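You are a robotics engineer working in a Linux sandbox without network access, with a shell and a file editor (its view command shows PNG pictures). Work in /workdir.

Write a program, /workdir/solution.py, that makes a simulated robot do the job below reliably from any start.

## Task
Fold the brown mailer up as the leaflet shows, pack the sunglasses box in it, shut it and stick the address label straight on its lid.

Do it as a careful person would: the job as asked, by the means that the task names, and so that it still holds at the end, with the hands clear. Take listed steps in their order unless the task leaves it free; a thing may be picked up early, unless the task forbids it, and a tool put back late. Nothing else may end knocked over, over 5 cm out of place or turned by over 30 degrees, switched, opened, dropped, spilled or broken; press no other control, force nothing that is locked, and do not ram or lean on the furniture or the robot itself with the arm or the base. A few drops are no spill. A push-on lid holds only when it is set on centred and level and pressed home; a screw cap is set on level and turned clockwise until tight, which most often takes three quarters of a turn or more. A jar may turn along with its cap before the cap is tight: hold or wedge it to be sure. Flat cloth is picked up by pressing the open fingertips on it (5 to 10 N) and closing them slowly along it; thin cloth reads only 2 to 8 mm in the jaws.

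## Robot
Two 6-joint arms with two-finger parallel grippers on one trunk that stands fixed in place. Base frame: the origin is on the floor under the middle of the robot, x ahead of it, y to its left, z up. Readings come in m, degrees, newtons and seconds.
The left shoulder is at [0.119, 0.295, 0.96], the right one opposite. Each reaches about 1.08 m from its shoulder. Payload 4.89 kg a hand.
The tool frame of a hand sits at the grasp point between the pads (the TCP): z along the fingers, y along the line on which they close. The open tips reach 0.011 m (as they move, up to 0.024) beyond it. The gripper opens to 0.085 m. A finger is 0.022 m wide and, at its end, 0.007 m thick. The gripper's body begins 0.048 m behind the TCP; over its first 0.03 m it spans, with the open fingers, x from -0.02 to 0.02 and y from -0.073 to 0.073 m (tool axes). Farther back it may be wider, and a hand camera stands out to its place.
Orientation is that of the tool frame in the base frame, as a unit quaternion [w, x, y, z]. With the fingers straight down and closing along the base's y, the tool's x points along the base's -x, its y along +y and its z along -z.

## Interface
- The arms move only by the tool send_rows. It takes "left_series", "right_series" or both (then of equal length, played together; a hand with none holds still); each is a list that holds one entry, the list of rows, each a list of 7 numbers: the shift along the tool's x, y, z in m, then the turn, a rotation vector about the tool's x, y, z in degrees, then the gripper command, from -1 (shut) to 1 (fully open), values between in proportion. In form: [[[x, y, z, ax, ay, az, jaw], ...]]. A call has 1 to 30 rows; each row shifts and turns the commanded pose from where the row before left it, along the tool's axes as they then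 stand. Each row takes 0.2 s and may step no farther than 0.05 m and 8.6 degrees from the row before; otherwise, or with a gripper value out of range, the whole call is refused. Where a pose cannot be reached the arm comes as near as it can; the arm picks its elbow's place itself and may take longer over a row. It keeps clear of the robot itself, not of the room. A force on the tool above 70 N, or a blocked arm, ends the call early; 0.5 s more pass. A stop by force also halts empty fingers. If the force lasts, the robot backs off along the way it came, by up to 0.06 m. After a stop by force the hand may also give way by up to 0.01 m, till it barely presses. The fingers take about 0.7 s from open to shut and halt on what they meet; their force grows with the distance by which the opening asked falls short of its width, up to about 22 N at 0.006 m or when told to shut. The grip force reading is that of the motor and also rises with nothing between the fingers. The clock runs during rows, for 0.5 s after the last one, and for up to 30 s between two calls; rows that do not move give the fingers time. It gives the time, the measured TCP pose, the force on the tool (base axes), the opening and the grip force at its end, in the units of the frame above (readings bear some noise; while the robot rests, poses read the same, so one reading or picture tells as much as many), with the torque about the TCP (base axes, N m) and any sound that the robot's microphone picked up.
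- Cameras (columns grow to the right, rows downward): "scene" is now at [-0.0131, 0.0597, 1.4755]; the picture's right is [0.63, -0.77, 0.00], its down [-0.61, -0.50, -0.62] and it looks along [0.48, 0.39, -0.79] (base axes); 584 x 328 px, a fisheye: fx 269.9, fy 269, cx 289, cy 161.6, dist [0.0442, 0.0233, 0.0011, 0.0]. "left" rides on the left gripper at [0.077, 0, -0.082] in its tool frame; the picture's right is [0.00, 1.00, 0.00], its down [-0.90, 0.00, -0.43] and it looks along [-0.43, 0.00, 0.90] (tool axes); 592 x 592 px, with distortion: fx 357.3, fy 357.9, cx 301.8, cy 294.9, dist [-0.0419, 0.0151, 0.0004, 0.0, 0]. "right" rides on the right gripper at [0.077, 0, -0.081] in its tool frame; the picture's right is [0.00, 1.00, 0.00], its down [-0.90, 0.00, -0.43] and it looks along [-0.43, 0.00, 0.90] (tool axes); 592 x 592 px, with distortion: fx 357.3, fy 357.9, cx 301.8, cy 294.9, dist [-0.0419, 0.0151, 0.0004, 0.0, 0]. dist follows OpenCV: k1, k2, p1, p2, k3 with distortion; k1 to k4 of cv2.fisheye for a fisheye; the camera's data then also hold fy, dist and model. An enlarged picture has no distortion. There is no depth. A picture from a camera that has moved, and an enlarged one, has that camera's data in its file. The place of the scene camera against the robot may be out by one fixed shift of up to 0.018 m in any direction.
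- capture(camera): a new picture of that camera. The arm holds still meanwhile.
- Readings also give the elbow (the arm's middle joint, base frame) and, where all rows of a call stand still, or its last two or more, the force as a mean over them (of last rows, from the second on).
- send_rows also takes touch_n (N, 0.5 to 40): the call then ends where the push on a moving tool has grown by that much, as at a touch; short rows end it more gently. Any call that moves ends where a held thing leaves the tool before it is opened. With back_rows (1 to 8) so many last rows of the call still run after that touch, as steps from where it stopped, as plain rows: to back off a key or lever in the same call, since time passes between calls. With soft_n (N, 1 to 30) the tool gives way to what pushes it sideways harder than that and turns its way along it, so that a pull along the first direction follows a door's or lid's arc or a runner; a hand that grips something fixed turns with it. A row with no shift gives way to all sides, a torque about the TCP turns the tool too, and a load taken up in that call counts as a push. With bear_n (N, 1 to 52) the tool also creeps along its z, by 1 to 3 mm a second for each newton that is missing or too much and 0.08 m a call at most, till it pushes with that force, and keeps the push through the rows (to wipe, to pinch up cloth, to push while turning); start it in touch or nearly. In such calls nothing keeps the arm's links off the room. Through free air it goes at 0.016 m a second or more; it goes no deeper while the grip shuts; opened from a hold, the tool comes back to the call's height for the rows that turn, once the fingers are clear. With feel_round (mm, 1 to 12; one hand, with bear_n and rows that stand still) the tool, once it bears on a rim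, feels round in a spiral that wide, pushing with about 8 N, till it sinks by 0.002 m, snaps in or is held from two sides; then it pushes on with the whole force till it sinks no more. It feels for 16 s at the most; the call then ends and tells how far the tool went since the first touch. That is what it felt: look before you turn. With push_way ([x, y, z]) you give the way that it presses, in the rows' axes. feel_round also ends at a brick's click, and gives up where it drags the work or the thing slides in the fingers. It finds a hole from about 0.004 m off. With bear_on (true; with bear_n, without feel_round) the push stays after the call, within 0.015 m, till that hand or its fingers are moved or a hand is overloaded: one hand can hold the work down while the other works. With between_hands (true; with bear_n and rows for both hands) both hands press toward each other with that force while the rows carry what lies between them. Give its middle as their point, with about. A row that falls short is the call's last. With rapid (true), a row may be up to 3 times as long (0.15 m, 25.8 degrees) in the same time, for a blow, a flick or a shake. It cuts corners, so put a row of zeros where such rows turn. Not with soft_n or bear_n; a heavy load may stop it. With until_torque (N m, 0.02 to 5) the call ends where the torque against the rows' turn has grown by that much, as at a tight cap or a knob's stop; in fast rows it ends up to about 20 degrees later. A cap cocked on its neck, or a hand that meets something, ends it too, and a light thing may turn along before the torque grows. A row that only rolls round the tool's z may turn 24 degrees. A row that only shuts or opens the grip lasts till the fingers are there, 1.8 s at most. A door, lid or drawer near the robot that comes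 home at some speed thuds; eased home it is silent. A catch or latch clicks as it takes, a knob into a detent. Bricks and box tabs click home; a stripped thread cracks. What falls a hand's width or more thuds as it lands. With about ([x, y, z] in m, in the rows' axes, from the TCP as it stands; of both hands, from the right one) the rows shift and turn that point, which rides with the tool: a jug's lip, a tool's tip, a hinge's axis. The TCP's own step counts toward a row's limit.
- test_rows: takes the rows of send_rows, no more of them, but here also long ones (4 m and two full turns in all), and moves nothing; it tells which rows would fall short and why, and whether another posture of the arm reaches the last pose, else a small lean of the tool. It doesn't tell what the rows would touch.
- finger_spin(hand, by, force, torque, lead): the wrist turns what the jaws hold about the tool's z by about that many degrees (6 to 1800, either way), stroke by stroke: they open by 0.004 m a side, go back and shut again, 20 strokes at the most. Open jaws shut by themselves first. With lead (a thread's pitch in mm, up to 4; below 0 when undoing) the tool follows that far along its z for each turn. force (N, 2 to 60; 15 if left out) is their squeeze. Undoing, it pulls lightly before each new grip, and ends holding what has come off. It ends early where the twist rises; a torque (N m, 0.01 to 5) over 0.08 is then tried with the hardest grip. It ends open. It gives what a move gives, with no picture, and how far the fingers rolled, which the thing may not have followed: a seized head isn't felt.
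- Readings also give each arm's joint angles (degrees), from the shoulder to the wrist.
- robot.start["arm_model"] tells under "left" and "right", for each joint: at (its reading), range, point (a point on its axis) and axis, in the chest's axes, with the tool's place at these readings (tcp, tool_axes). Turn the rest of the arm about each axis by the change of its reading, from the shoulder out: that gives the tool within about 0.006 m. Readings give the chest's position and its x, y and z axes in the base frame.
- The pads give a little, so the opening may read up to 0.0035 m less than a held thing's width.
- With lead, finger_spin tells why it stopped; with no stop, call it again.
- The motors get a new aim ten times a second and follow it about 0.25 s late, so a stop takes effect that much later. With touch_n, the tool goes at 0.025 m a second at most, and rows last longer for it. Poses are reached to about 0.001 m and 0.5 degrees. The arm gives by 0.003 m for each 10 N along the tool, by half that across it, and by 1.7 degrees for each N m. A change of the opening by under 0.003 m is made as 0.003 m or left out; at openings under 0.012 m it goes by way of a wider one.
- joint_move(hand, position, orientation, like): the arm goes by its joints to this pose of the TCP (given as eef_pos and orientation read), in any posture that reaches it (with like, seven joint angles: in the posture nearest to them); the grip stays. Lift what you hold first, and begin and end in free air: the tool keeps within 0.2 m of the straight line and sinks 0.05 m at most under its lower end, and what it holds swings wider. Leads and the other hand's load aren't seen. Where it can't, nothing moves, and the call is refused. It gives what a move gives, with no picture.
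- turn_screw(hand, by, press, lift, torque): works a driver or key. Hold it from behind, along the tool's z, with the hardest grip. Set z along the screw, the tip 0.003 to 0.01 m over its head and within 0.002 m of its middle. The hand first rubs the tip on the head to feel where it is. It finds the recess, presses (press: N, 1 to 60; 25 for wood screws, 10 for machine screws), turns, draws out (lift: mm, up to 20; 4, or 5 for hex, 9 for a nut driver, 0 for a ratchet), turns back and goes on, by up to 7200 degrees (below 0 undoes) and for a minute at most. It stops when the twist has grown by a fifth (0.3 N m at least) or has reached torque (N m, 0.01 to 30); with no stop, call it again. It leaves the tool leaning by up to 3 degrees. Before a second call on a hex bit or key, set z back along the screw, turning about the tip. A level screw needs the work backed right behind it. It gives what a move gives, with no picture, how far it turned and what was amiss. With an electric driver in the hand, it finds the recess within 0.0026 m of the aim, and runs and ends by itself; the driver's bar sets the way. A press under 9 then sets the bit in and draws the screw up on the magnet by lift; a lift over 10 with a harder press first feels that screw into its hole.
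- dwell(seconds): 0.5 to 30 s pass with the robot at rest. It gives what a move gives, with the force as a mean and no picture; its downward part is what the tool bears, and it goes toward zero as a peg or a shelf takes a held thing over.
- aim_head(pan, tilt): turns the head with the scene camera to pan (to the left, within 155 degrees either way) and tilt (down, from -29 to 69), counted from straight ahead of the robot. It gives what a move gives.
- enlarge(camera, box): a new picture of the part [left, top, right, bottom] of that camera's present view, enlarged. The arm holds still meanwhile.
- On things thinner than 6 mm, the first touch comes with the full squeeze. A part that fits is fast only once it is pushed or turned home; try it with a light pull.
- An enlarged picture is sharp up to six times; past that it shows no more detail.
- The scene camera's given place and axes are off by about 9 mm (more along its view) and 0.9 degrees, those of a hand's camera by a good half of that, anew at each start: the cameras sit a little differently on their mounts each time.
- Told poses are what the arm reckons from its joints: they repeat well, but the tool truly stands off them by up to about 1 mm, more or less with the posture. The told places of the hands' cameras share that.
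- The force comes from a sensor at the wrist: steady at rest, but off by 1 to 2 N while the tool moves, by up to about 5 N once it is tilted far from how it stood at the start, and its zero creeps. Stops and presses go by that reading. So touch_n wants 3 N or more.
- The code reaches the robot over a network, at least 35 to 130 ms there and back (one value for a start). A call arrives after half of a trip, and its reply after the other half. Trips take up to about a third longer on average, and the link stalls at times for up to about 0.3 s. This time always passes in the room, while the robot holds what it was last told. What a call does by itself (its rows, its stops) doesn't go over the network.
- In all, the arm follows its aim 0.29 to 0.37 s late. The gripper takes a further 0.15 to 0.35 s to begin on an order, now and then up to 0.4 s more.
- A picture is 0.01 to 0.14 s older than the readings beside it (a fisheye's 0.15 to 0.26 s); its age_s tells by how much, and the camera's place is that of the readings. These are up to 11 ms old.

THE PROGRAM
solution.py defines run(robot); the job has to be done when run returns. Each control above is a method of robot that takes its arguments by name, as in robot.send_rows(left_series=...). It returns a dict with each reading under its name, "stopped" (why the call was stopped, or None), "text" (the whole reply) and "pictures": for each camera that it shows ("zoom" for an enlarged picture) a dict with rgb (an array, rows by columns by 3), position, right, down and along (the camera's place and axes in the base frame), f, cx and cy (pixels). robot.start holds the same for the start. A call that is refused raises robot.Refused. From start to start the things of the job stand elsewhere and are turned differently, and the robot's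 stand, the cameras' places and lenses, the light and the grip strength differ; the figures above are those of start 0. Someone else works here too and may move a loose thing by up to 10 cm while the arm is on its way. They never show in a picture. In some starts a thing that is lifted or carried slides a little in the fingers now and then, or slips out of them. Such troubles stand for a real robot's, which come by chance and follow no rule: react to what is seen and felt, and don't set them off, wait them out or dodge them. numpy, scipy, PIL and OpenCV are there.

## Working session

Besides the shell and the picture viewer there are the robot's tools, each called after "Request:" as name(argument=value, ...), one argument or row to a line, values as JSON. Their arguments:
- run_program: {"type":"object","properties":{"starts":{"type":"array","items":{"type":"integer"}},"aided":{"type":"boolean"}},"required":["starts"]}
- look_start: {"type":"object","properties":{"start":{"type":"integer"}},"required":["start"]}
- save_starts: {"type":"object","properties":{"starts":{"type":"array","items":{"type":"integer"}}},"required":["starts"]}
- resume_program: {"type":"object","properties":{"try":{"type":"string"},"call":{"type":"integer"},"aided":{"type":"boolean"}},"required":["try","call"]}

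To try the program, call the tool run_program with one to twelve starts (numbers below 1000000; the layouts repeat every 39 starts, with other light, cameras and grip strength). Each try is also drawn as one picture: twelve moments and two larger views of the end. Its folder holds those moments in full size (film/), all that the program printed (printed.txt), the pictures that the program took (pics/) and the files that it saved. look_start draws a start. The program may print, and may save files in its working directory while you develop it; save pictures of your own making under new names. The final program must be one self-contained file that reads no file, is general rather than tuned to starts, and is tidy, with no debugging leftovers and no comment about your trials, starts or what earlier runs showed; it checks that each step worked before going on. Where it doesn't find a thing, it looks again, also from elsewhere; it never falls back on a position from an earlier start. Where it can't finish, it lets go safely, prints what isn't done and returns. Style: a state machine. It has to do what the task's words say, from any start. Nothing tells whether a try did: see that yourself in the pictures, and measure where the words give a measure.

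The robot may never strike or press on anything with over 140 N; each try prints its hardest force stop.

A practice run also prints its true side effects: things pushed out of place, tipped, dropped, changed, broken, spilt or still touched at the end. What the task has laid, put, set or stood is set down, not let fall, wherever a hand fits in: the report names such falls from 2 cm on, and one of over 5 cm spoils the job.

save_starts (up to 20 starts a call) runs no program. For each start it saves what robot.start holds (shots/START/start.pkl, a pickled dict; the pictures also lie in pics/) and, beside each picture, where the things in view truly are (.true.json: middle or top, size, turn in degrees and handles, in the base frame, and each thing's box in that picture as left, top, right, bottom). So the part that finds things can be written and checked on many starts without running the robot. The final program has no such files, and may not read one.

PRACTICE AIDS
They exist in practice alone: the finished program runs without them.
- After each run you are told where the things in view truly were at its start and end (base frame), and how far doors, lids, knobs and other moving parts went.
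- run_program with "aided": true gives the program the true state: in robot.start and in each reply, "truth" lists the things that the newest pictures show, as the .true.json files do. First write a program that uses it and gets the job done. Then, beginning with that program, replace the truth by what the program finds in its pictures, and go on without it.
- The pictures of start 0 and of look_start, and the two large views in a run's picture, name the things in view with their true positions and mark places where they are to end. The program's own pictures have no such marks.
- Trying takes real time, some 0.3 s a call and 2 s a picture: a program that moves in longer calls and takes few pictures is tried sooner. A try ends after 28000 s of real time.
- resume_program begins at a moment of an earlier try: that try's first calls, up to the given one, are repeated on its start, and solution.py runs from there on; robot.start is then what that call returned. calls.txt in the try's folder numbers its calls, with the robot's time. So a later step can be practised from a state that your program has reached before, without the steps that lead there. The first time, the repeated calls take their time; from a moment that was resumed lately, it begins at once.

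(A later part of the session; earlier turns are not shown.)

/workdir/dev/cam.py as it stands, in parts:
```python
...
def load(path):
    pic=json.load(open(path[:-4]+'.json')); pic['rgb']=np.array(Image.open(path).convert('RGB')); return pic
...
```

View /tmp/m.png

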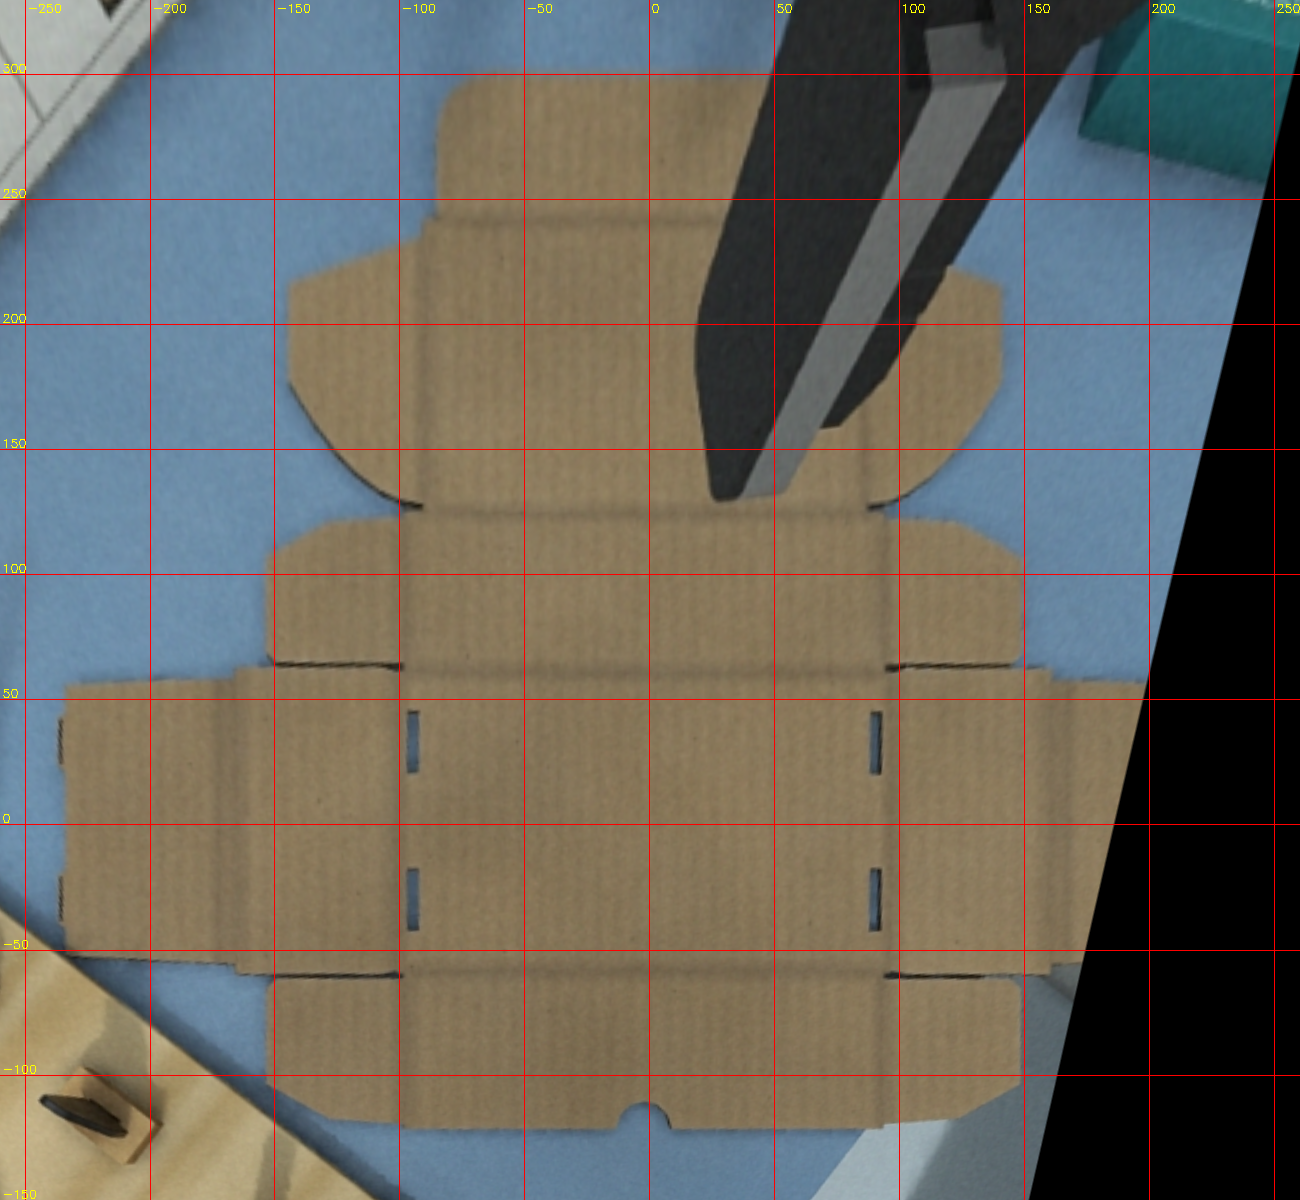

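```bash
cd /workdir
cat > dev/lib0.py <<'EOF'
import numpy as np, json, pickle
from scipy.spatial.transform import Rotation as Rot, Slerp
np.set_printoptions(precision=4, suppress=True, linewidth=200)
def q2R(q): return Rot.from_quat([q[1],q[2],q[3],q[0]]).as_matrix()
def R2q(R):
    x,y,z,w=Rot.from_matrix(R).as_quat(); return [float(w),float(x),float(y),float(z)]
def Rz(d): return Rot.from_euler('z',d,degrees=True).as_matrix()
def Ry(d): return Rot.from_euler('y',d,degrees=True).as_matrix()
def Rx(d): return Rot.from_euler('x',d,degrees=True).as_matrix()
DOWN=np.diag([-1.,1,-1])
def sind(a): return np.sin(np.radians(a))
def cosd(a): return np.cos(np.radians(a))
class Bot:
    def __init__(s,robot):
        s.r=robot; s.last=robot.start; s.jaw={h:float(np.clip(robot.start[h+'_gripper_width']/0.085*2-1,-1,1)) for h in('left','right')}
        s.cmd={h:s.pose(h) for h in ('left','right')}
    def pose(s,h):
        return np.array(s.last[h+'_eef_pos']), q2R(s.last[h+'_orientation'])
    def F(s,h): return np.array(s.last[h+'_ft_force'])
    def rows(s,h,wps,step,turn):
        p0,R0=s.pose(h); out=[]
        for w in wps:
            p,R=np.array(w[0],float),w[1]
            if len(w)>2 and w[2] is not None: s.jaw[h]=w[2]
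            rv=Rot.from_matrix(R0.T@R).as_rotvec(degrees=True)
            n=max(1,int(np.ceil(max(np.linalg.norm(p-p0)/step,np.linalg.norm(rv)/turn))))
            Rc=R0
            for i in range(n):
                out.append([*map(float,Rc.T@(p-p0)/n),*map(float,rv/n),float(s.jaw[h])])
                Rc=Rc@Rot.from_rotvec(rv/n,degrees=True).as_matrix()
            p0,R0=p,R
        return out
    def path(s,h,wps,step=0.04,turn=8.,**kw):
        rows=s.rows(h,wps,step,turn)
        for i in range(0,len(rows),30):
            s.last=s.r.send_rows(**{h+'_series':[rows[i:i+30]]},**kw)
            if s.last['stopped']: print('stopped',s.last['stopped']); break
        return s.last
    def go(s,h,p,R,jaw=None,step=0.04,turn=8.,**kw):
        return s.path(h,[(p,R,jaw)],step,turn,**kw)
    def still(s,h,n=3,jaw=None,**kw):
        if jaw is not None: s.jaw[h]=jaw
        s.last=s.r.send_rows(**{h+'_series':[[[0,0,0,0,0,0,float(s.jaw[h])]]*n]},**kw); return s.last
def angles(r):
    return {t['name'][13:]:t['now'] for t in r.get('truth',[]) if 'now' in t}
class Frame:
    def __init__(s,c,yaw): s.c=np.array([c[0],c[1],0.74]); s.yaw=yaw; s.R=Rz(yaw)
    def p(s,u,v,w): return s.c+s.R@np.array([u,v,w])/1000
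    def inv(s,p): return s.R.T@(np.array(p)-s.c)*1000
    def tool(s,spin=0,lean=0,toward=0):
        # spin 0: camera on the front side, jaws close along u. lean: the wrist leans toward azimuth (0=+u, 90=+v)
        ax=np.array([-sind(toward),cosd(toward),0])
        return s.R@Rot.from_rotvec(ax*lean,degrees=True).as_matrix()@Rz(90+spin)@DOWN
def tcp(tip,R,off=(0,0,24)): return tip-R@np.array(off)/1000
def mailer(r):
    t=[t for t in r['truth'] if t['name']=='brown mailer'][0]; return Frame(t['centre'],t['yaw'])
def proj(pic,P):
    d=np.array(P)-pic['position']; x,y,z=d@pic['right'],d@pic['down'],d@pic['along']
    r=np.hypot(x,y); th=np.arctan2(r,z); k=pic['dist']; td=th*(1+k[0]*th**2+k[1]*th**4) if pic['model']=='fisheye' else r/z
    return pic['cx']+pic['f']*x/r*td, pic['cy']+pic['f']*y/r*td
def zoom(robot,pic,P,half=50):
    u,v=proj(pic,P); H,W=pic['rgb'].shape[:2]; u=int(np.clip(u,half,W-half)); v=int(np.clip(v,half,H-half))
    return robot.enlarge(camera='scene',box=[u-half,v-half,u+half,v+half])
EOF
cat dev/lib0.py > solution.py; cat >> solution.py <<'EOF'
def run(robot):
    b=Bot(robot); M=mailer(robot.start); pic=robot.start['pictures']['scene']
    RL=M.tool(0,35,180)
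    b.go('left',tcp(M.p(-40,20,120),RL),RL,-1)
    b.go('left',tcp(M.p(-40,20,20),RL),RL,-1)
    b.go('left',tcp(M.p(-40,20,-5),RL),RL,-1,step=0.004,touch_n=5)
    print(b.last['text']); print(M.inv(b.pose('left')[0]+RL@[0,0,.024]))
    b.still('left',5,bear_n=10,bear_on=True,push_way=list(map(float,RL.T@[0,0,-1])))
    print(b.last['text']); print(M.inv(b.pose('left')[0]+RL@[0,0,.024]))
    RR=M.tool(90,60,-70)
    b.go('right',tcp(M.p(40,-160,100),RR),RR,-1)
    b.go('right',tcp(M.p(40,-160,-20),RR),RR,-1)
    b.go('right',tcp(M.p(40,-105,-20),RR),RR,-1)
    print(b.last['text'],M.inv(b.pose('right')[0]+RR@[0,0,.024]))
    r=zoom(robot,pic,M.p(0,0,0)); print(angles(r))
    def at(a,r=46,d=8):
        return tcp(M.p(40,-59-r*cosd(a)-d*sind(a),1.5+r*sind(a)-d*cosd(a)),RR)
    for amax in (30,60,90):
        b.path('right',[(at(a),RR) for a in range(0,amax+1,10)])
        b.still('right')
        r=zoom(robot,pic,M.p(0,0,0)); print(amax,angles(r),angles(b.last),b.F('right'),b.F('left'))
        b.path('right',[(at(a),RR) for a in range(amax,-11,-10)])
        b.still('right')
        r=zoom(robot,pic,M.p(0,0,0)); print('released',angles(r),b.F('right'),b.F('left'))
    for i in range(3):
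        r=robot.dwell(seconds=20); print(angles(r))
EOF
```

```text
(no output)
```

Request:
run_program(
  starts=[2],
  aided=true,
)

```text
start 2: the program ran to its end; ended at 87 s after 29 calls; force stops 0; side effects: po mailer is still touched; picture: runs/005_start2/film.png
truly, at the start (base frame, m): brown mailer middle [0.529, -0.215, 0.741], turned -86.0 degrees; sunglasses box middle [0.608, -0.525, 0.758], turned -19.0 degrees; brown mailer inside top [0.533, -0.215, 0.743], turned -86.0 degrees; address label middle [0.771, -0.518, 0.815], turned -73.0 degrees; brown mailer right front ear middle [0.448, -0.341, 0.741], turned to -0.0 degrees (shut 90.0, open 0.0); brown mailer right inner wall middle [0.542, -0.414, 0.741], turned to 0.0 degrees (shut 90.0, open 0.0); brown mailer right wall top middle [0.539, -0.38, 0.741], turned to 0.0 degrees (shut 90.0, open 0.0); brown mailer right outer wall middle [0.537, -0.345, 0.741], turned to -0.0 degrees (shut 90.0, open 0.0); brown mailer left wall top middle [0.519, -0.05, 0.741], turned to 0.0 degrees (shut 90.0, open 0.0); brown mailer left inner wall middle [0.517, -0.016, 0.741], turned to 0.0 degrees (shut 90.0, open 0.0); brown mailer left outer wall middle [0.521, -0.085, 0.741], turned to -0.0 degrees (shut 90.0, open 0.0); brown mailer left back ear middle [0.611, -0.089, 0.741], turned to 0.0 degrees (shut 90.0, open 0.0); ear grip middle [0.613, 0.093, 0.764], turned -90.0 degrees; brow pad middle [0.543, 0.093, 0.754], turned -90.0 degrees; brown mailer left front ear middle [0.433, -0.1, 0.741], turned to -0.0 degrees (shut 90.0, open 0.0); side shield middle [0.686, 0.093, 0.772], turned -90.0 degrees
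truly, at the end (base frame, m): brown mailer middle [0.53, -0.215, 0.741], turned -87.0 degrees; sunglasses box middle [0.608, -0.525, 0.758], turned -19.0 degrees; brown mailer inside top [0.534, -0.215, 0.743], turned -87.0 degrees; address label middle [0.771, -0.518, 0.815], turned -73.0 degrees; brown mailer left outer wall middle [0.522, -0.085, 0.741], turned to 0.0 degrees (shut 90.0, open 0.0); brown mailer back wall middle [0.62, -0.21, 0.741], turned to 0.0 degrees (shut 90.0, open 0.0); brown mailer left back ear middle [0.611, -0.089, 0.741], turned to 0.0 degrees (shut 90.0, open 0.0); brown mailer left wall top middle [0.519, -0.051, 0.741], turned to -0.0 degrees (shut 90.0, open 0.0); brown mailer front wall middle [0.439, -0.221, 0.741], turned to -0.0 degrees (shut 90.0, open 0.0); brown mailer left front ear middle [0.433, -0.1, 0.741], turned to 0.0 degrees (shut 90.0, open 0.0); brown mailer left inner wall middle [0.517, -0.016, 0.741], turned to 0.0 degrees (shut 90.0, open 0.0); brown mailer lid middle [0.709, -0.204, 0.741], turned to -0.0 degrees (shut 90.0, open 0.0); brown mailer left lid wing middle [0.703, -0.094, 0.741], turned to 0.0 degrees (shut 90.0, open 0.0); brown mailer right outer wall middle [0.537, -0.345, 0.741], turned to -0.0 degrees (shut 90.0, open 0.0); brown mailer right back ear middle [0.626, -0.331, 0.741], turned to 0.0 degrees (shut 90.0, open 0.0); brown mailer right front ear middle [0.448, -0.342, 0.741], turned to 0.0 degrees (shut 90.0, open 0.0)
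truly, parts that move: brown mailer right front ear turns from 90 (shut) to 0 (open) degrees: -0 at the start, -0 to -0 on the way, 0 at the end; brown mailer right inner wall turns from 90 (shut) to 0 (open) degrees: 0 at the start, 0 to 0 on the way, 0 at the end; brown mailer right wall top turns from 90 (shut) to 0 (open) degrees: 0 at the start, 0 to 0 on the way, 0 at the end; brown mailer right outer wall turns from 90 (shut) to 0 (open) degrees: -0 at the start, -0 to -0 on the way, -0 at the end; brown mailer left wall top turns from 90 (shut) to 0 (open) degrees: 0 at the start, 0 to 0 on the way, -0 at the end; brown mailer left inner wall turns from 90 (shut) to 0 (open) degrees: 0 at the start, 0 to 0 on the way, 0 at the end; brown mailer left outer wall turns from 90 (shut) to 0 (open) degrees: -0 at the start, -0 to -0 on the way, 0 at the end; brown mailer left back ear turns from 90 (shut) to 0 (open) degrees: 0 at the start, 0 to 0 on the way, 0 at the end
wall': 0.0, 'left back ear': 0.0, 'left wall top': -0.0, 'front wall': -0.0, 'left front ear': 0.0, 'left inner wall': -0.0, 'lid': -0.0, 'left lid wing': 0.0, 'right outer wall': -0.0, 'right back ear': 0.0, 'right front ear': 0.0} {'left outer wall': 0.0, 'back wall': 0.0, 'left back ear': 0.0, 'left wall top': -0.0, 'front wall': -0.0, 'left front ear': 0.0, 'left inner wall': -0.0, 'lid': -0.0, 'left lid wing': 0.0, 'right outer wall': -0.0, 'right back ear': 0.0, 'right front ear': 0.0} [-1.  -0.9  0.6] [-1.7  2.1  9.9]
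released {'left outer wall': 0.0, 'back wall': 0.0, 'left back ear': 0.0, 'left wall top': -0.0, 'front wall': -0.0, 'left front ear': 0.0, 'left inner wall': -0.0, 'lid': -0.0, 'left lid wing': 0.0, 'right outer wall': -0.0, 'right back ear': 0.0, 'right front ear': 0.0} [-0.9 -0.7  0.6] [-1.7  2.2 10.1]
90 {'left outer wall': 0.0, 'back wall': 0.0, 'left back ear': 0.0, 'left wall top': -0.0, 'front wall': -0.0, 'left front ear': 0.0, 'left inner wall': -0.0, 'lid': -0.0, 'left lid wing': 0.0, 'right outer wall': -0.0, 'right back ear': 0.0, 'right front ear': 0.0} {'left outer wall': 0.0, 'back wall': 0.0, 'left back ear': 0.0, 'left wall top': -0.0, 'front wall': -0.0, 'left front ear': 0.0, 'left inner wall': -0.0, 'lid': -0.0, 'left lid wing': 0.0, 'right outer wall': -0.0, 'right back ear': 0.0, 'right front ear': 0.0} [-1.  -0.8  0.5] [-1.5  2.2 10.1]
released {'left outer wall': 0.0, 'back wall': 0.0, 'left back ear': 0.0, 'left wall top': -0.0, 'front wall': -0.0, 'left front ear': 0.0, 'left inner wall': -0.0, 'lid': -0.0, 'left lid wing': 0.0, 'right outer wall': -0.0, 'right back ear': 0.0, 'right front ear': 0.0} [-0.8 -1.   0.7] [-1.5  2.1  9.9]
{'left outer wall': 0.0, 'back wall': 0.0, 'left back ear': 0.0, 'left wall top': -0.0, 'front wall': -0.0, 'left front ear': 0.0, 'left inner wall': -0.0, 'lid': -0.0, 'left lid wing': 0.0, 'right outer wall': -0.0, 'right back ear': 0.0, 'right front ear': 0.0}
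{'left outer wall': 0.0, 'back wall': 0.0, 'left back ear': 0.0, 'left wall top': -0.0, 'front wall': -0.0, 'left front ear': 0.0, 'left inner wall': 0.0, 'lid': -0.0, 'left lid wing': 0.0, 'right outer wall': -0.0, 'right back ear': 0.0, 'right front ear': 0.0}
{'left outer wall': 0.0, 'back wall': 0.0, 'left back ear': 0.0, 'left wall top': -0.0, 'front wall': -0.0, 'left front ear': 0.0, 'left inner wall': 0.0, 'lid': -0.0, 'left lid wing': 0.0, 'right outer wall': -0.0, 'right back ear': 0.0, 'right front ear': 0.0}
```

```bash
cd /workdir; grep -v "^chest\|^head\|elbow" runs/005_start2/printed.txt | cut -c1-220 | head -50
```

```text
stopped stopped in row 6 (left hand): the force on the tool changed by as much as was asked; the commanded pose now lies on the row's line, as far along as the tool got
time: 5.0
left_eef_pos: [0.5456, -0.161, 0.7654]
left_orientation: [0.011, -0.033, 0.952, -0.303]
left_ft_force: [0.4, 1.2, 0.6]
left_ft_torque: [-0.21, -0.04, -0.08]
left_gripper_width: 0.0
left_finger_force: 28.3
left_joint angles: [30.9, 47.9, 0.0, 96.7, 166.8, 61.7, 40.5]
right_eef_pos: [0.4114, -0.4425, 1.0017]
right_orientation: [0.0, -0.001, 1.0, 0.0]
right_ft_force: [0.3, 0.0, -0.4]
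right_ft_torque: [-0.01, 0.06, 0.0]
right_gripper_width: 0.0851
right_finger_force: 0.1
right_joint angles: [-26.0, -20.6, 0.0, 127.5, 106.9, 90.0, -26.1]
left joints allow a turn about the tool's z of: [210.0, -130.0]
stopped in row 6 (left hand): the force on the tool changed by as much as was asked; the commanded pose now lies on the row's line, as far along as the tool got
[-38.9447  20.3264   5.7404]
time: 6.7
left_eef_pos: [0.5456, -0.1609, 0.7642]
left_orientation: [0.011, -0.032, 0.953, -0.302]
left_ft_force: [-1.7, 2.5, 9.9]
left_mean force: [-1.4, 2.41, 8.56]
left_still pressing with: 10
left_ft_torque: [-0.32, 0.01, -0.04]
left_gripper_width: 0.0
left_finger_force: 28.3
left_joint angles: [31.0, 48.0, 0.0, 96.6, 166.7, 61.8, 40.5]
right_eef_pos: [0.4111, -0.4425, 1.0018]
right_orientation: [0.0, -0.001, 1.0, 0.0]
right_ft_force: [0.1, 0.1, -0.5]
right_mean force: [-0.09, -0.03, -0.49]
right_ft_torque: [-0.03, 0.01, 0.01]
right_gripper_width: 0.0851
right_finger_force: 0.0
right_joint angles: [-26.0, -20.6, 0.0, 127.5, 106.9, 90.0, -26.1]
left joints allow a turn about the tool's z of: [210.0, -130.0]
[-39.0444  20.3334   4.5404]
time: 10.6
left_eef_pos: [0.5456, -0.1609, 0.7642]
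left_orientation: [0.011, -0.032, 0.953, -0.302]
left_ft_force: [-1.5, 2.2, 9.7]
left_still pressing with: 10
left_ft_torque: [-0.31, 0.0, -0.09]
left_gripper_width: 0.0
left_finger_force: 28.6
left_joint angles: [31.0, 48.0, 0.0, 96.6, 166.7, 61.8, 40.4]
right_eef_pos: [0.3846, -0.3646, 0.9335]
right_orientation: [0.239, -0.328, 0.908, -0.101]
```

View /workdir/runs/005_start2/film.png

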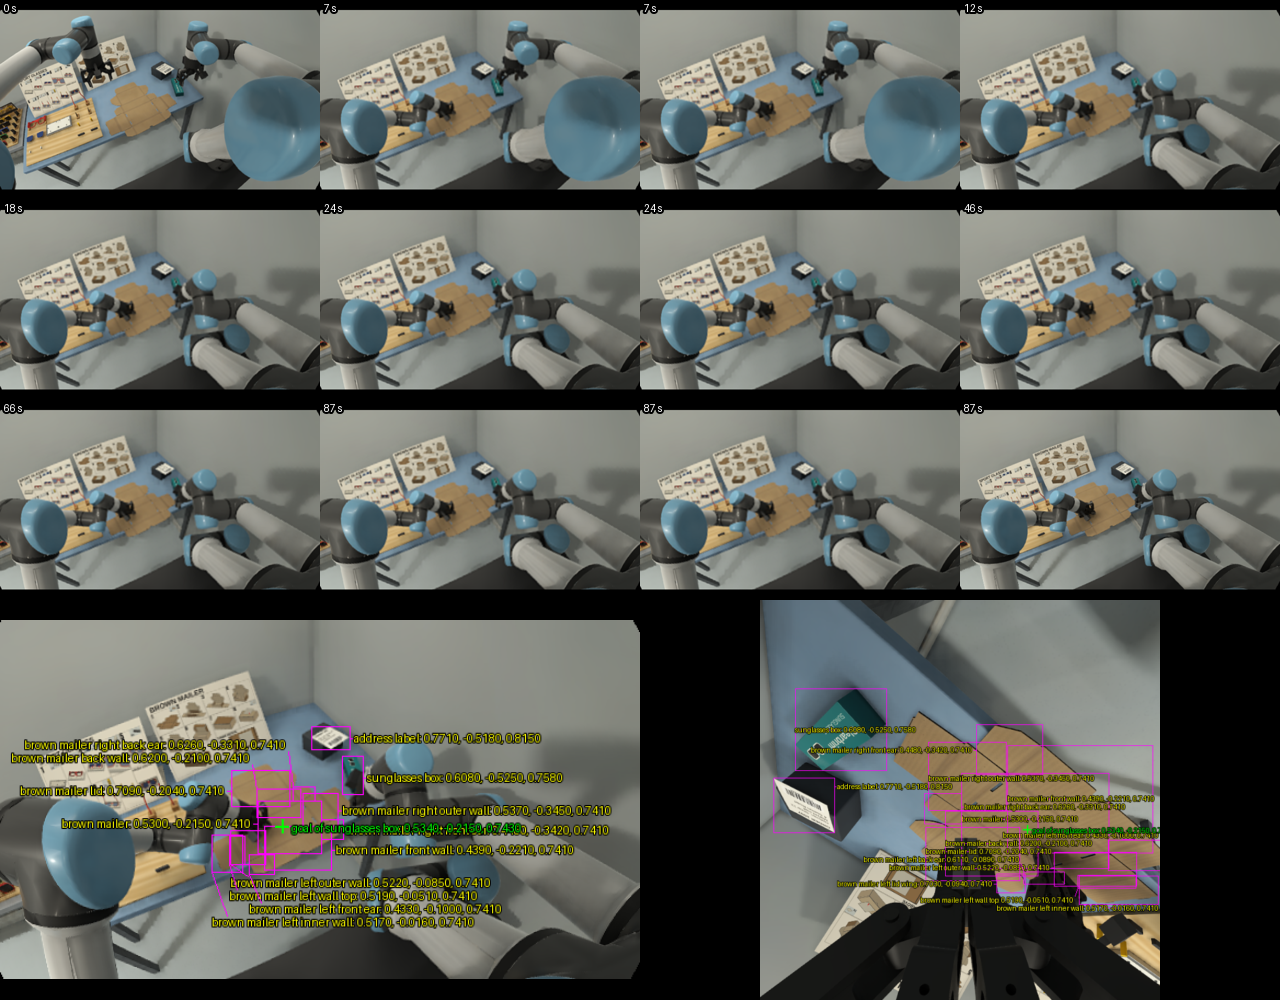

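```bash
cd /workdir; grep -v "^chest\|^head\|elbow" runs/005_start2/printed.txt | cut -c1-320 | sed -n 50,60p; python3 - <<'EOF'
import pickle,numpy as np
for i in (0,1,2,3,9,17):
    s=pickle.load(open(f'/workdir/shots/{i}/start.pkl','rb'))
    print(i,s['chest position'],s['left_eef_pos'],s['right_eef_pos'],s['arm_model']['left']['point'][0],s['arm_model']['right']['point'][0],s['left_joint angles'],s['right_joint angles'])
EOF
```

```text
right_orientation: [0.239, -0.328, 0.908, -0.101]
right_ft_force: [-0.8, -1.0, 0.9]
right_ft_torque: [0.06, -0.04, 0.1]
right_gripper_width: 0.0
right_finger_force: 31.6
right_joint angles: [-22.1, -37.3, 0.0, 158.6, 150.1, 80.6, -59.3]
right hand out of reach, approached as far as the arm can: row 1 (row 1: the arm would meet the robot's body; short by 0.028 m and 7.0 degrees)
right joints allow a turn about the tool's z of: [230.0, -110.0]
{'left outer wall': 0.0, 'back wall': 0.0, 'left back ear': 0.0, 'left wall top': -0.0, 'front wall': -0.0, 'left front ear': 0.0, 'left inner wall': -0.0, 'lid': 0.0, 'left lid wing': 0.0, 'right outer wall': 0.0, 'right back ear': 0.0, 'right front ear': 0.0}
30 {'left outer wall': 0.0, 'back wall': 0.0, 'left back ear': 0.0, 'left wall top': -0.0, 'front wall': -0.0, 'left front ear': 0.0, 'left inner wall': -0.0, 'lid': -0.0, 'left lid wing': 0.0, 'right outer wall': -0.0, 'right back ear': 0.0, 'right front ear': -0.0} {'left outer wall': 0.0, 'back wall': 0.0, 'left bac
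released {'left outer wall': 0.0, 'back wall': 0.0, 'left back ear': 0.0, 'left wall top': -0.0, 'front wall': -0.0, 'left front ear': 0.0, 'left inner wall': -0.0, 'lid': -0.0, 'left lid wing': 0.0, 'right outer wall': -0.0, 'right back ear': 0.0, 'right front ear': 0.0} [-1.2 -0.8  0.7] [-1.7  2.3 10.1]
0 [0.0001, -0.0001, 0.96] [0.5443, 0.5013, 0.9795] [0.3276, -0.4213, 0.9811] [0.06, 0.42, 0.0] [0.06, -0.42, 0.0] [-25.4, 2.1, 0.0, 112.5, 114.7, 90.0, -25.4] [-30.4, -36.5, 0.0, 138.1, 101.6, 90.0, -30.4]
1 [-0.0, -0.0001, 0.96] [0.4703, 0.4875, 1.0486] [0.5593, -0.037, 1.0581] [0.06, 0.42, 0.0] [0.06, -0.42, 0.0] [-28.1, -12.1, 0.0, 114.6, 102.5, 90.0, -28.2] [25.2, 17.6, 0.0, 82.0, 99.6, 90.0, 25.2]
2 [0.0001, -0.0003, 0.96] [0.5585, -0.048, 1.0556] [0.4113, -0.4425, 1.0017] [0.06, 0.42, 0.0] [0.06, -0.42, 0.0] [31.9, 25.3, 0.0, 71.6, 96.9, 90.0, 31.9] [-26.0, -20.6, 0.0, 127.5, 106.9, 90.0, -26.1]
3 [-0.0001, 0.0001, 0.9601] [0.4712, -0.0511, 0.9871] [0.374, -0.4179, 1.0415] [0.06, 0.42, 0.0] [0.06, -0.42, 0.0] [36.5, 19.5, 0.0, 90.1, 109.6, 90.0, 36.5] [-24.8, -28.9, 0.0, 126.0, 97.2, 90.0, -24.8]
9 [-0.0001, 0.0, 0.96] [0.4716, 0.4355, 1.0675] [0.5566, -0.0679, 1.0636] [0.06, 0.42, 0.0] [0.06, -0.42, 0.0] [-21.1, -13.2, 0.0, 112.6, 99.4, 90.0, -21.1] [22.6, 14.6, 0.0, 85.0, 99.7, 89.9, 22.6]
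17 [-0.0001, 0.0001, 0.96] [0.5636, 0.5661, 1.0514] [0.5604, 0.0174, 1.0312] [0.06, 0.42, 0.0] [0.06, -0.42, 0.0] [-31.0, 3.5, 0.0, 99.9, 103.4, 90.0, -31.0] [29.5, 23.1, 0.0, 78.4, 101.4, 90.0, 29.6]
```

```bash
cd /workdir; python3 -m pip list 2>/dev/null | head -30; which gcc g++ cc; cat > dev/kin.py <<'EOF'
import numpy as np, pickle
from scipy.spatial.transform import Rotation as Rot
AM=pickle.load(open('/workdir/shots/0/start.pkl','rb'))['arm_model']
IDX=[0,1,3,4,5,6]
def rod(a,t):
    K=np.array([[0,-a[2],a[1]],[a[2],0,-a[0]],[-a[1],a[0],0]]); return np.eye(3)+np.sin(t)*K+(1-np.cos(t))*K@K
class Arm:
    def __init__(s,h,am=AM):
        m=am[h]; s.h=h
        s.at=np.array(m['at'])[IDX]; s.rng=np.array(m['range'])[IDX]
        s.pt=np.array(m['point'])[IDX]+[0,0,.96]; ax=np.array(m['axis'])[IDX]; s.ax=ax/np.linalg.norm(ax,axis=1)[:,None]
        s.tcp=np.array(m['tcp'])+[0,0,.96]; s.R=Rot.from_matrix(np.array(m['tool_axes']).T).as_matrix()
    def fk(s,q):
        R=np.eye(3); t=np.zeros(3); P=[];A=[]
        for i in range(6):
            P.append(R@s.pt[i]+t); A.append(R@s.ax[i])
            Ri=rod(s.ax[i],np.radians(q[i]-s.at[i])); t=t+R@(s.pt[i]-Ri@s.pt[i]); R=R@Ri
        return R@s.tcp+t,R@s.R,np.array(P),np.array(A)
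    def ik(s,p,R,q0,it=40):
        q=np.array(q0,float)
        for _ in range(it):
            pc,Rc,P,A=s.fk(q)
            e=np.r_[p-pc,0.3*Rot.from_matrix(R@Rc.T).as_rotvec()]
            n=np.linalg.norm(e)
            if n<2e-5: break
            if n>0.1: e*=0.1/n
            J=np.vstack([np.cross(A,pc-P).T,0.3*A.T])
            q=np.clip(q+np.degrees(J.T@np.linalg.solve(J@J.T+1e-5*np.eye(6),e)),s.rng[:,0],s.rng[:,1])
        return q,n
HOME={'left':[0,10,100,110,90,0],'right':[0,10,100,110,90,0]}
if __name__=='__main__':
    np.set_printoptions(precision=4,suppress=True)
    a=Arm('left'); p,R,P,A=a.fk([30.9,47.9,96.7,166.8,61.7,40.5]); print(p,Rot.from_matrix(R).as_quat(),P)
    a=Arm('right'); p,R,P,A=a.fk([-22.1,-37.3,158.6,150.1,80.6,-59.3]); print(p,Rot.from_matrix(R).as_quat(),P)
EOF
python3 dev/kin.py
```

```text
[ 0.5462 -0.1609  0.7658] [-0.0327  0.9521 -0.3037  0.0116] [[ 0.06    0.42    0.96  ]
 [-0.0109  0.3016  0.96  ]
 [ 0.327   0.2521  1.2449]
 [ 0.5219  0.1354  0.9254]
 [ 0.4566  0.0265  0.9253]
 [ 0.5403 -0.0789  0.8817]]
[ 0.3848 -0.3646  0.9334] [-0.3272  0.9084 -0.1015  0.2397] [[ 0.06   -0.42    0.96  ]
 [ 0.1119 -0.2921  0.96  ]
 [-0.176  -0.3166  1.2981]
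 [ 0.1344 -0.4427  1.0944]
 [ 0.1821 -0.325   1.0943]
 [ 0.3135 -0.3607  1.0561]]which: no gcc in (/usr/local/sbin:/usr/local/bin:/usr/sbin:/usr/bin:/sbin:/bin)
which: no g++ in (/usr/local/sbin:/usr/local/bin:/usr/sbin:/usr/bin:/sbin:/bin)
which: no cc in (/usr/local/sbin:/usr/local/bin:/usr/sbin:/usr/bin:/sbin:/bin)
```

```bash
cd /workdir; cat >> dev/lib0.py <<'EOF'
LOG=open('log.txt','w')
def log(*a): print(*a,file=LOG,flush=True)
def short(r):
    return [l for l in r['text'].split('\n') if 'reach' in l or 'sound' in l or 'heard' in l or 'click' in l]
def nz(r): return {k:v for k,v in angles(r).items() if abs(v)>0.5}
EOF
cat dev/lib0.py > solution.py; cat >> solution.py <<'EOF'
def run(robot):
    b=Bot(robot); M=mailer(robot.start); pic=robot.start['pictures']['scene']
    RL=M.tool(0,40,185)
    b.go('left',tcp(M.p(-50,25,120),RL),RL,-1)
    b.go('left',tcp(M.p(-50,25,15),RL),RL,-1)
    b.go('left',tcp(M.p(-50,25,-5),RL),RL,-1,step=0.004,touch_n=5)
    b.still('left',5,bear_n=15,bear_on=True,push_way=list(map(float,RL.T@[0,0,-1])))
    RR=M.tool(90,0,0)
    tip=lambda: M.inv(b.pose('right')[0]+RR@[0,0,.024])
    b.go('right',tcp(M.p(50,-140,100),RR),RR,-1)
    b.go('right',tcp(M.p(50,-140,10),RR),RR,-1)
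    b.go('right',tcp(M.p(50,-140,-10),RR),RR,-1,step=0.002,touch_n=3)
    b.still('right'); log('table',tip(),b.F('right'),short(b.last))
    z0=tip()[2]
    b.go('right',tcp(M.p(50,-140,z0+1.2),RR),RR)
    b.still('right'); log('up',tip(),b.F('right'))
    b.go('right',tcp(M.p(50,-120,z0+1.2),RR),RR,step=0.002,touch_n=3)
    b.still('right'); log('edge',tip(),b.F('right'),short(b.last))
    r=zoom(robot,pic,M.p(0,0,0)); log(nz(r))
    v0=tip()[1]
    for a in (5,10,15,20,30):
        b.go('right',tcp(M.p(50,v0+0.5+63*(1-cosd(a)),z0+1+63*sind(a)),RR),RR,step=0.003)
        b.still('right'); log(a,tip(),b.F('right'),b.F('left'),nz(b.last))
    r=zoom(robot,pic,M.p(0,0,0)); log(nz(r))
    for v in (-100,-90,-80,-68,-58,-48):
        b.go('right',tcp(M.p(50,v,z0+32),RR),RR,step=0.005)
        b.still('right'); log(v,tip(),b.F('right'),b.F('left'),nz(b.last))
        b.go('right',tcp(M.p(50,-135,z0+32),RR),RR,step=0.01)
        b.still('right'); log('   rel',b.F('right'),nz(b.last))
        b.go('right',tcp(M.p(50,-135,z0+5),RR),RR,step=0.01)
        b.go('right',tcp(M.p(50,v,z0+32),RR),RR,step=0.005)
    b.go('right',tcp(M.p(50,-135,z0+32),RR),RR,step=0.01)
    r=zoom(robot,pic,M.p(0,0,0)); log(nz(r))
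    for i in range(3):
        r=robot.dwell(seconds=10); log(nz(r))
EOF
```

```text
(no output)
```

Request:
run_program(
  starts=[8],
  aided=true,
)

```text
start 8: the program ran to its end; ended at 128 s after 65 calls; force stops 0; side effects: po mailer is still touched; picture: runs/006_start8/film.png
truly, at the start (base frame, m): brown mailer middle [0.677, -0.15, 0.741], turned -100.0 degrees; sunglasses box middle [0.575, -0.433, 0.758], turned -67.0 degrees; brown mailer inside top [0.681, -0.151, 0.743], turned -100.0 degrees; address label middle [0.786, -0.449, 0.815], turned -65.0 degrees; brown mailer left front ear middle [0.61, -0.016, 0.741], turned to -0.0 degrees (shut 90.0, open 0.0); brown mailer left wall top middle [0.705, 0.012, 0.741], turned to 0.0 degrees (shut 90.0, open 0.0); brown mailer left outer wall middle [0.699, -0.022, 0.741], turned to -0.0 degrees (shut 90.0, open 0.0); ear grip middle [0.663, 0.143, 0.764], turned -90.0 degrees; brown mailer left inner wall middle [0.711, 0.046, 0.741], turned to 0.0 degrees (shut 90.0, open 0.0); brow pad middle [0.593, 0.143, 0.754], turned -90.0 degrees; side shield middle [0.737, 0.143, 0.772], turned -90.0 degrees; brown mailer front wall middle [0.588, -0.135, 0.741], turned to 0.0 degrees (shut 90.0, open 0.0); left sport temple middle [0.816, 0.149, 0.816], turned -90.0 degrees; brown mailer left back ear middle [0.786, -0.046, 0.741], turned to 0.0 degrees (shut 90.0, open 0.0); ear grip middle [0.663, 0.229, 0.764], turned -90.0 degrees; brow pad middle [0.593, 0.229, 0.754], turned -90.0 degrees
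truly, at the end (base frame, m): brown mailer middle [0.678, -0.15, 0.741], turned -100.0 degrees; sunglasses box middle [0.575, -0.433, 0.758], turned -67.0 degrees; brown mailer inside top [0.682, -0.151, 0.743], turned -100.0 degrees; address label middle [0.786, -0.449, 0.815], turned -65.0 degrees; brown mailer left outer wall middle [0.7, -0.022, 0.741], turned to 0.0 degrees (shut 90.0, open 0.0); brown mailer front wall middle [0.589, -0.135, 0.741], turned to 0.0 degrees (shut 90.0, open 0.0); brown mailer left back ear middle [0.786, -0.046, 0.741], turned to 0.0 degrees (shut 90.0, open 0.0); brown mailer back wall middle [0.767, -0.166, 0.741], turned to 0.0 degrees (shut 90.0, open 0.0); brown mailer right front ear middle [0.569, -0.255, 0.742], turned to -0.0 degrees (shut 90.0, open 0.0); brown mailer left wall top middle [0.706, 0.012, 0.741], turned to -0.0 degrees (shut 90.0, open 0.0); brown mailer left front ear middle [0.61, -0.016, 0.741], turned to 0.0 degrees (shut 90.0, open 0.0); brown mailer left inner wall middle [0.711, 0.046, 0.741], turned to 0.0 degrees (shut 90.0, open 0.0); brown mailer left lid wing middle [0.874, -0.072, 0.741], turned to 0.0 degrees (shut 90.0, open 0.0); brown mailer right outer wall middle [0.656, -0.278, 0.741], turned to -0.0 degrees (shut 90.0, open 0.0); brown mailer lid middle [0.854, -0.181, 0.741], turned to -0.0 degrees (shut 90.0, open 0.0); brown mailer right wall top middle [0.65, -0.313, 0.741], turned to 0.0 degrees (shut 90.0, open 0.0)
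truly, parts that move: brown mailer left front ear turns from 90 (shut) to 0 (open) degrees: -0 at the start, -0 to -0 on the way, 0 at the end; brown mailer left wall top turns from 90 (shut) to 0 (open) degrees: 0 at the start, 0 to 0 on the way, -0 at the end; brown mailer left outer wall turns from 90 (shut) to 0 (open) degrees: -0 at the start, -0 to -0 on the way, 0 at the end; brown mailer left inner wall turns from 90 (shut) to 0 (open) degrees: 0 at the start, 0 to 0 on the way, 0 at the end; brown mailer front wall turns from 90 (shut) to 0 (open) degrees: 0 at the start, 0 to 0 on the way, 0 at the end; brown mailer left back ear turns from 90 (shut) to 0 (open) degrees: 0 at the start, 0 to 0 on the way, 0 at the end; brown mailer back wall turns from 90 (shut) to 0 (open) degrees: -0 at the start, -0 to -0 on the way, 0 at the end; brown mailer left lid wing turns from 90 (shut) to 0 (open) degrees: 0 at the start, 0 to 0 on the way, 0 at the end
stopped stopped in row 5 (left hand): the force on the tool changed by as much as was asked; the commanded pose now lies on the row's line, as far along as the tool got
stopped stopped in row 7 (right hand): the force on the tool changed by as much as was asked; the commanded pose now lies on the row's line, as far along as the tool got
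stopped stopped in row 9 (right hand): the force on the tool changed by as much as was asked; the commanded pose now lies on the row's line, as far along as the tool got
```

```bash
cd /workdir; d=$(ls -d runs/*/ | tail -1); ls $d $d/pics; cat $d/log.txt
```

```text
runs/006_start8/:
calls.txt
film
film.png
log.txt
pics
printed.txt
solution.py

runs/006_start8//pics:
000_left.json
000_left.png
000_right.json
000_right.png
000_scene.json
000_scene.png
016_zoom.json
016_zoom.png
029_zoom.json
029_zoom.png
078_zoom.json
078_zoom.png
table [  50.3087 -140.1938    0.5   ] [ 0.  -0.6  0.5] []
up [  50.3204 -139.6841    0.8   ] [-0.4 -0.8  0. ]
edge [  49.882  -126.2562    2.4   ] [ 0.6 -0.8  1.7] []
{}
5 [  49.9457 -126.0419    6.7   ] [-0.8 -0.3 -0.1] [-3.7  0.5 15.1] {}
10 [  50.2298 -124.7733   12.3   ] [-0.2 -0.4  0. ] [-3.8  0.4 15.2] {}
15 [  49.4769 -123.3829   17.9   ] [-0.6 -1.   0.2] [-3.4  0.2 15.3] {}
20 [  50.6472 -121.958    22.9   ] [-0.7 -1.3 -1.1] [-3.3  0.5 15.3] {}
30 [  50.1903 -117.063    32.8   ] [-0.5 -0.9 -0.5] [-3.3  0.4 15.2] {}
{}
-100 [  49.735  -100.0841   32.6   ] [-0.4 -0.7  0.6] [-3.2  0.4 15.2] {}
   rel [ 0.1 -0.5 -0.6] {}
-90 [ 49.9681 -89.8887  32.8   ] [-1.  -1.   0.2] [-3.   0.1 15.2] {}
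   rel [0.  0.  0.2] {}
-80 [ 49.7089 -79.7802  32.5   ] [-0.7 -0.7 -0.4] [-2.9 -0.1 14.8] {}
   rel [-0.7 -0.9 -0.6] {}
-68 [ 49.6989 -68.2061  32.3   ] [-0.9 -0.5 -0.3] [-2.9 -0.1 15.1] {}
   rel [ 0.5 -0.8  0.5] {}
-58 [ 50.2332 -58.5669  32.9   ] [-0.4 -0.4  0. ] [-1.2 -0.6 14.6] {}
   rel [ 0.5 -0.7  0.5] {}
-48 [ 50.5822 -48.4526  32.5   ] [-0.4 -1.1 -0.4] [-1.  -0.5 14.6] {}
   rel [ 0.1 -0.7 -0.5] {}
{}
{}
{}
{}
```

View /workdir/runs/006_start8/pics/016_zoom.png

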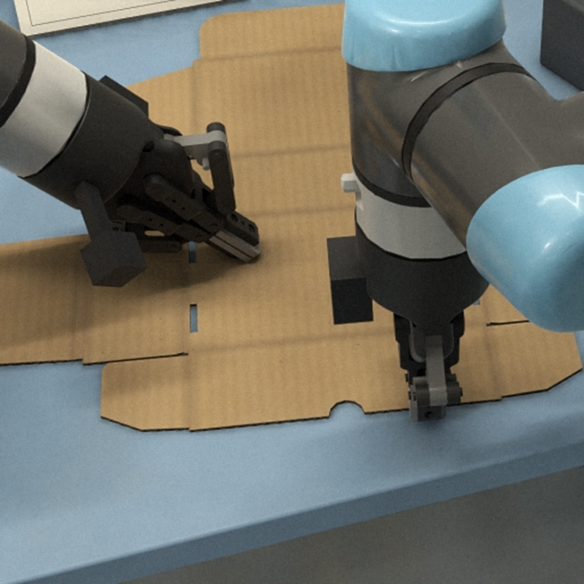

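```bash
cd /workdir; cat runs/006_start8/calls.txt | head -18
```

```text
1 1.9 s send_rows
2 3.1 s send_rows
3 4.7 s send_rows
4 6.3 s send_rows
5 9.3 s send_rows
6 10.5 s send_rows
7 12.6 s send_rows
8 13.8 s send_rows
9 14.7 s send_rows
10 15.9 s send_rows
11 18.2 s send_rows
12 19.5 s send_rows
13 19.5 s enlarge
14 20.6 s send_rows
15 21.8 s send_rows
16 22.9 s send_rows
17 24.1 s send_rows
18 25.2 s send_rows
```

```bash
cd /workdir; cat dev/lib0.py > solution.py; cat >> solution.py <<'EOF'
def run(robot):
    b=Bot(robot)
    P=np.array([0.55,-0.2,1.0])
    # left camera looks along -y, level
    RL=Rx(-90+25.3)@Rz(-90)@DOWN
    cam=P+[0,0.30,0.06]
    b.go('right',P,DOWN,1)
    b.go('left',np.array([0.55,0.25,1.05]),Rz(-90)@DOWN,1)
    RL=Rx(-(90-25.3))@Rz(-90)@DOWN
    b.go('left',cam-RL@[0.077,0,-0.082],RL,1); log(short(b.last))
    for spin,jaw in ((90,1),(90,-1),(0,-1),(90,0)):
        b.go('right',P,Rz(spin)@DOWN,jaw); b.still('right',6)
        r=robot.capture(camera='left'); pic=r['pictures']['left']; log(b.pose('right'),b.last['right_gripper_width'],short(b.last))
        u,v=proj(pic,P+[0,0,0.06]); robot.enlarge(camera='left',box=[int(u-140),int(v-140),int(u+140),int(v+140)])
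        u,v=proj(pic,P+[0,0,0.0]); robot.enlarge(camera='left',box=[int(u-70),int(v-70),int(u+70),int(v+70)])
EOF
```

```text
(no output)
```

Request:
run_program(
  starts=[8],
)

```text
start 8: the program ran to its end; ended at 26 s after 23 calls; force stops 0; side effects: none; picture: runs/007_start8/film.png
truly, at the start (base frame, m): brown mailer middle [0.677, -0.15, 0.741], turned -100.0 degrees; sunglasses box middle [0.575, -0.433, 0.758], turned -67.0 degrees; brown mailer inside top [0.681, -0.151, 0.743], turned -100.0 degrees; address label middle [0.786, -0.449, 0.815], turned -65.0 degrees; brown mailer left front ear middle [0.61, -0.016, 0.741], turned to -0.0 degrees (shut 90.0, open 0.0); brown mailer left wall top middle [0.705, 0.012, 0.741], turned to 0.0 degrees (shut 90.0, open 0.0); brown mailer left outer wall middle [0.699, -0.022, 0.741], turned to -0.0 degrees (shut 90.0, open 0.0); ear grip middle [0.663, 0.143, 0.764], turned -90.0 degrees; brown mailer left inner wall middle [0.711, 0.046, 0.741], turned to 0.0 degrees (shut 90.0, open 0.0); brow pad middle [0.593, 0.143, 0.754], turned -90.0 degrees; side shield middle [0.737, 0.143, 0.772], turned -90.0 degrees; brown mailer front wall middle [0.588, -0.135, 0.741], turned to 0.0 degrees (shut 90.0, open 0.0); left sport temple middle [0.816, 0.149, 0.816], turned -90.0 degrees; brown mailer left back ear middle [0.786, -0.046, 0.741], turned to 0.0 degrees (shut 90.0, open 0.0); ear grip middle [0.663, 0.229, 0.764], turned -90.0 degrees; brow pad middle [0.593, 0.229, 0.754], turned -90.0 degrees
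truly, at the end (base frame, m): brown mailer middle [0.677, -0.15, 0.741], turned -100.0 degrees; sunglasses box middle [0.575, -0.433, 0.758], turned -67.0 degrees; brown mailer inside top [0.681, -0.151, 0.743], turned -100.0 degrees; address label middle [0.786, -0.449, 0.815], turned -65.0 degrees; brown mailer right front ear middle [0.569, -0.255, 0.741], turned to -0.0 degrees (shut 90.0, open 0.0); brown mailer front wall middle [0.588, -0.135, 0.741], turned to 0.0 degrees (shut 90.0, open 0.0); brown mailer right outer wall middle [0.655, -0.278, 0.741], turned to -0.0 degrees (shut 90.0, open 0.0); brown mailer right wall top middle [0.65, -0.313, 0.741], turned to 0.0 degrees (shut 90.0, open 0.0); brown mailer right inner wall middle [0.644, -0.347, 0.741], turned to 0.0 degrees (shut 90.0, open 0.0); brown mailer left front ear middle [0.61, -0.016, 0.741], turned to -0.0 degrees (shut 90.0, open 0.0); brown mailer right back ear middle [0.745, -0.285, 0.741], turned to 0.0 degrees (shut 90.0, open 0.0); brown mailer back wall middle [0.767, -0.166, 0.741], turned to -0.0 degrees (shut 90.0, open 0.0); brown mailer left outer wall middle [0.699, -0.022, 0.741], turned to -0.0 degrees (shut 90.0, open 0.0); brown mailer left wall top middle [0.705, 0.012, 0.741], turned to 0.0 degrees (shut 90.0, open 0.0); brow pad middle [0.593, 0.143, 0.754], turned -90.0 degrees; ear grip middle [0.663, 0.143, 0.764], turned -90.0 degrees
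truly, parts that move: brown mailer left front ear turns from 90 (shut) to 0 (open) degrees: -0 at the start, -0 to -0 on the way, -0 at the end; brown mailer left wall top turns from 90 (shut) to 0 (open) degrees: 0 at the start, 0 to 0 on the way, 0 at the end; brown mailer left outer wall turns from 90 (shut) to 0 (open) degrees: -0 at the start, -0 to -0 on the way, -0 at the end; brown mailer left inner wall turns from 90 (shut) to 0 (open) degrees: 0 at the start, 0 to 0 on the way, 0 at the end; brown mailer front wall turns from 90 (shut) to 0 (open) degrees: 0 at the start, 0 to 0 on the way, 0 at the end; brown mailer left back ear turns from 90 (shut) to 0 (open) degrees: 0 at the start, 0 to 0 on the way, 0 at the end; brown mailer right front ear turns from 90 (shut) to 0 (open) degrees: -0 at the start, -0 to -0 on the way, -0 at the end; brown mailer right outer wall turns from 90 (shut) to 0 (open) degrees: -0 at the start, -0 to -0 on the way, -0 at the end
```

```bash
cd /workdir; d=$(ls -d runs/*/ | tail -1); ls $d/pics | grep png | tr '\n' ' '; cat $d/log.txt
```

```text
000_left.png 000_right.png 000_scene.png 007_left.png 008_zoom.png 010_zoom.png 013_left.png 014_zoom.png 015_zoom.png 019_left.png 020_zoom.png 021_zoom.png 025_left.png 026_zoom.png 027_zoom.png []
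(array([ 0.5498, -0.1999,  0.9996]), array([[-0.0028, -1.    , -0.0014],
       [-1.    ,  0.0028,  0.0014],
       [-0.0014,  0.0014, -1.    ]])) 0.0851 []
(array([ 0.55  , -0.2   ,  1.0002]), array([[-0.0028, -1.    , -0.0014],
       [-1.    ,  0.0028,  0.0014],
       [-0.0014,  0.0014, -1.    ]])) 0.0 []
(array([ 0.5502, -0.2001,  1.0004]), array([[-0.9999, -0.01  , -0.002 ],
       [-0.01  ,  0.9999, -0.004 ],
       [ 0.002 , -0.004 , -1.    ]])) 0.0 []
(array([ 0.5502, -0.2001,  1.0002]), array([[-0.0028, -1.    ,  0.0014],
       [-1.    ,  0.0028, -0.0042],
       [ 0.0042, -0.0014, -1.    ]])) 0.0432 []
```

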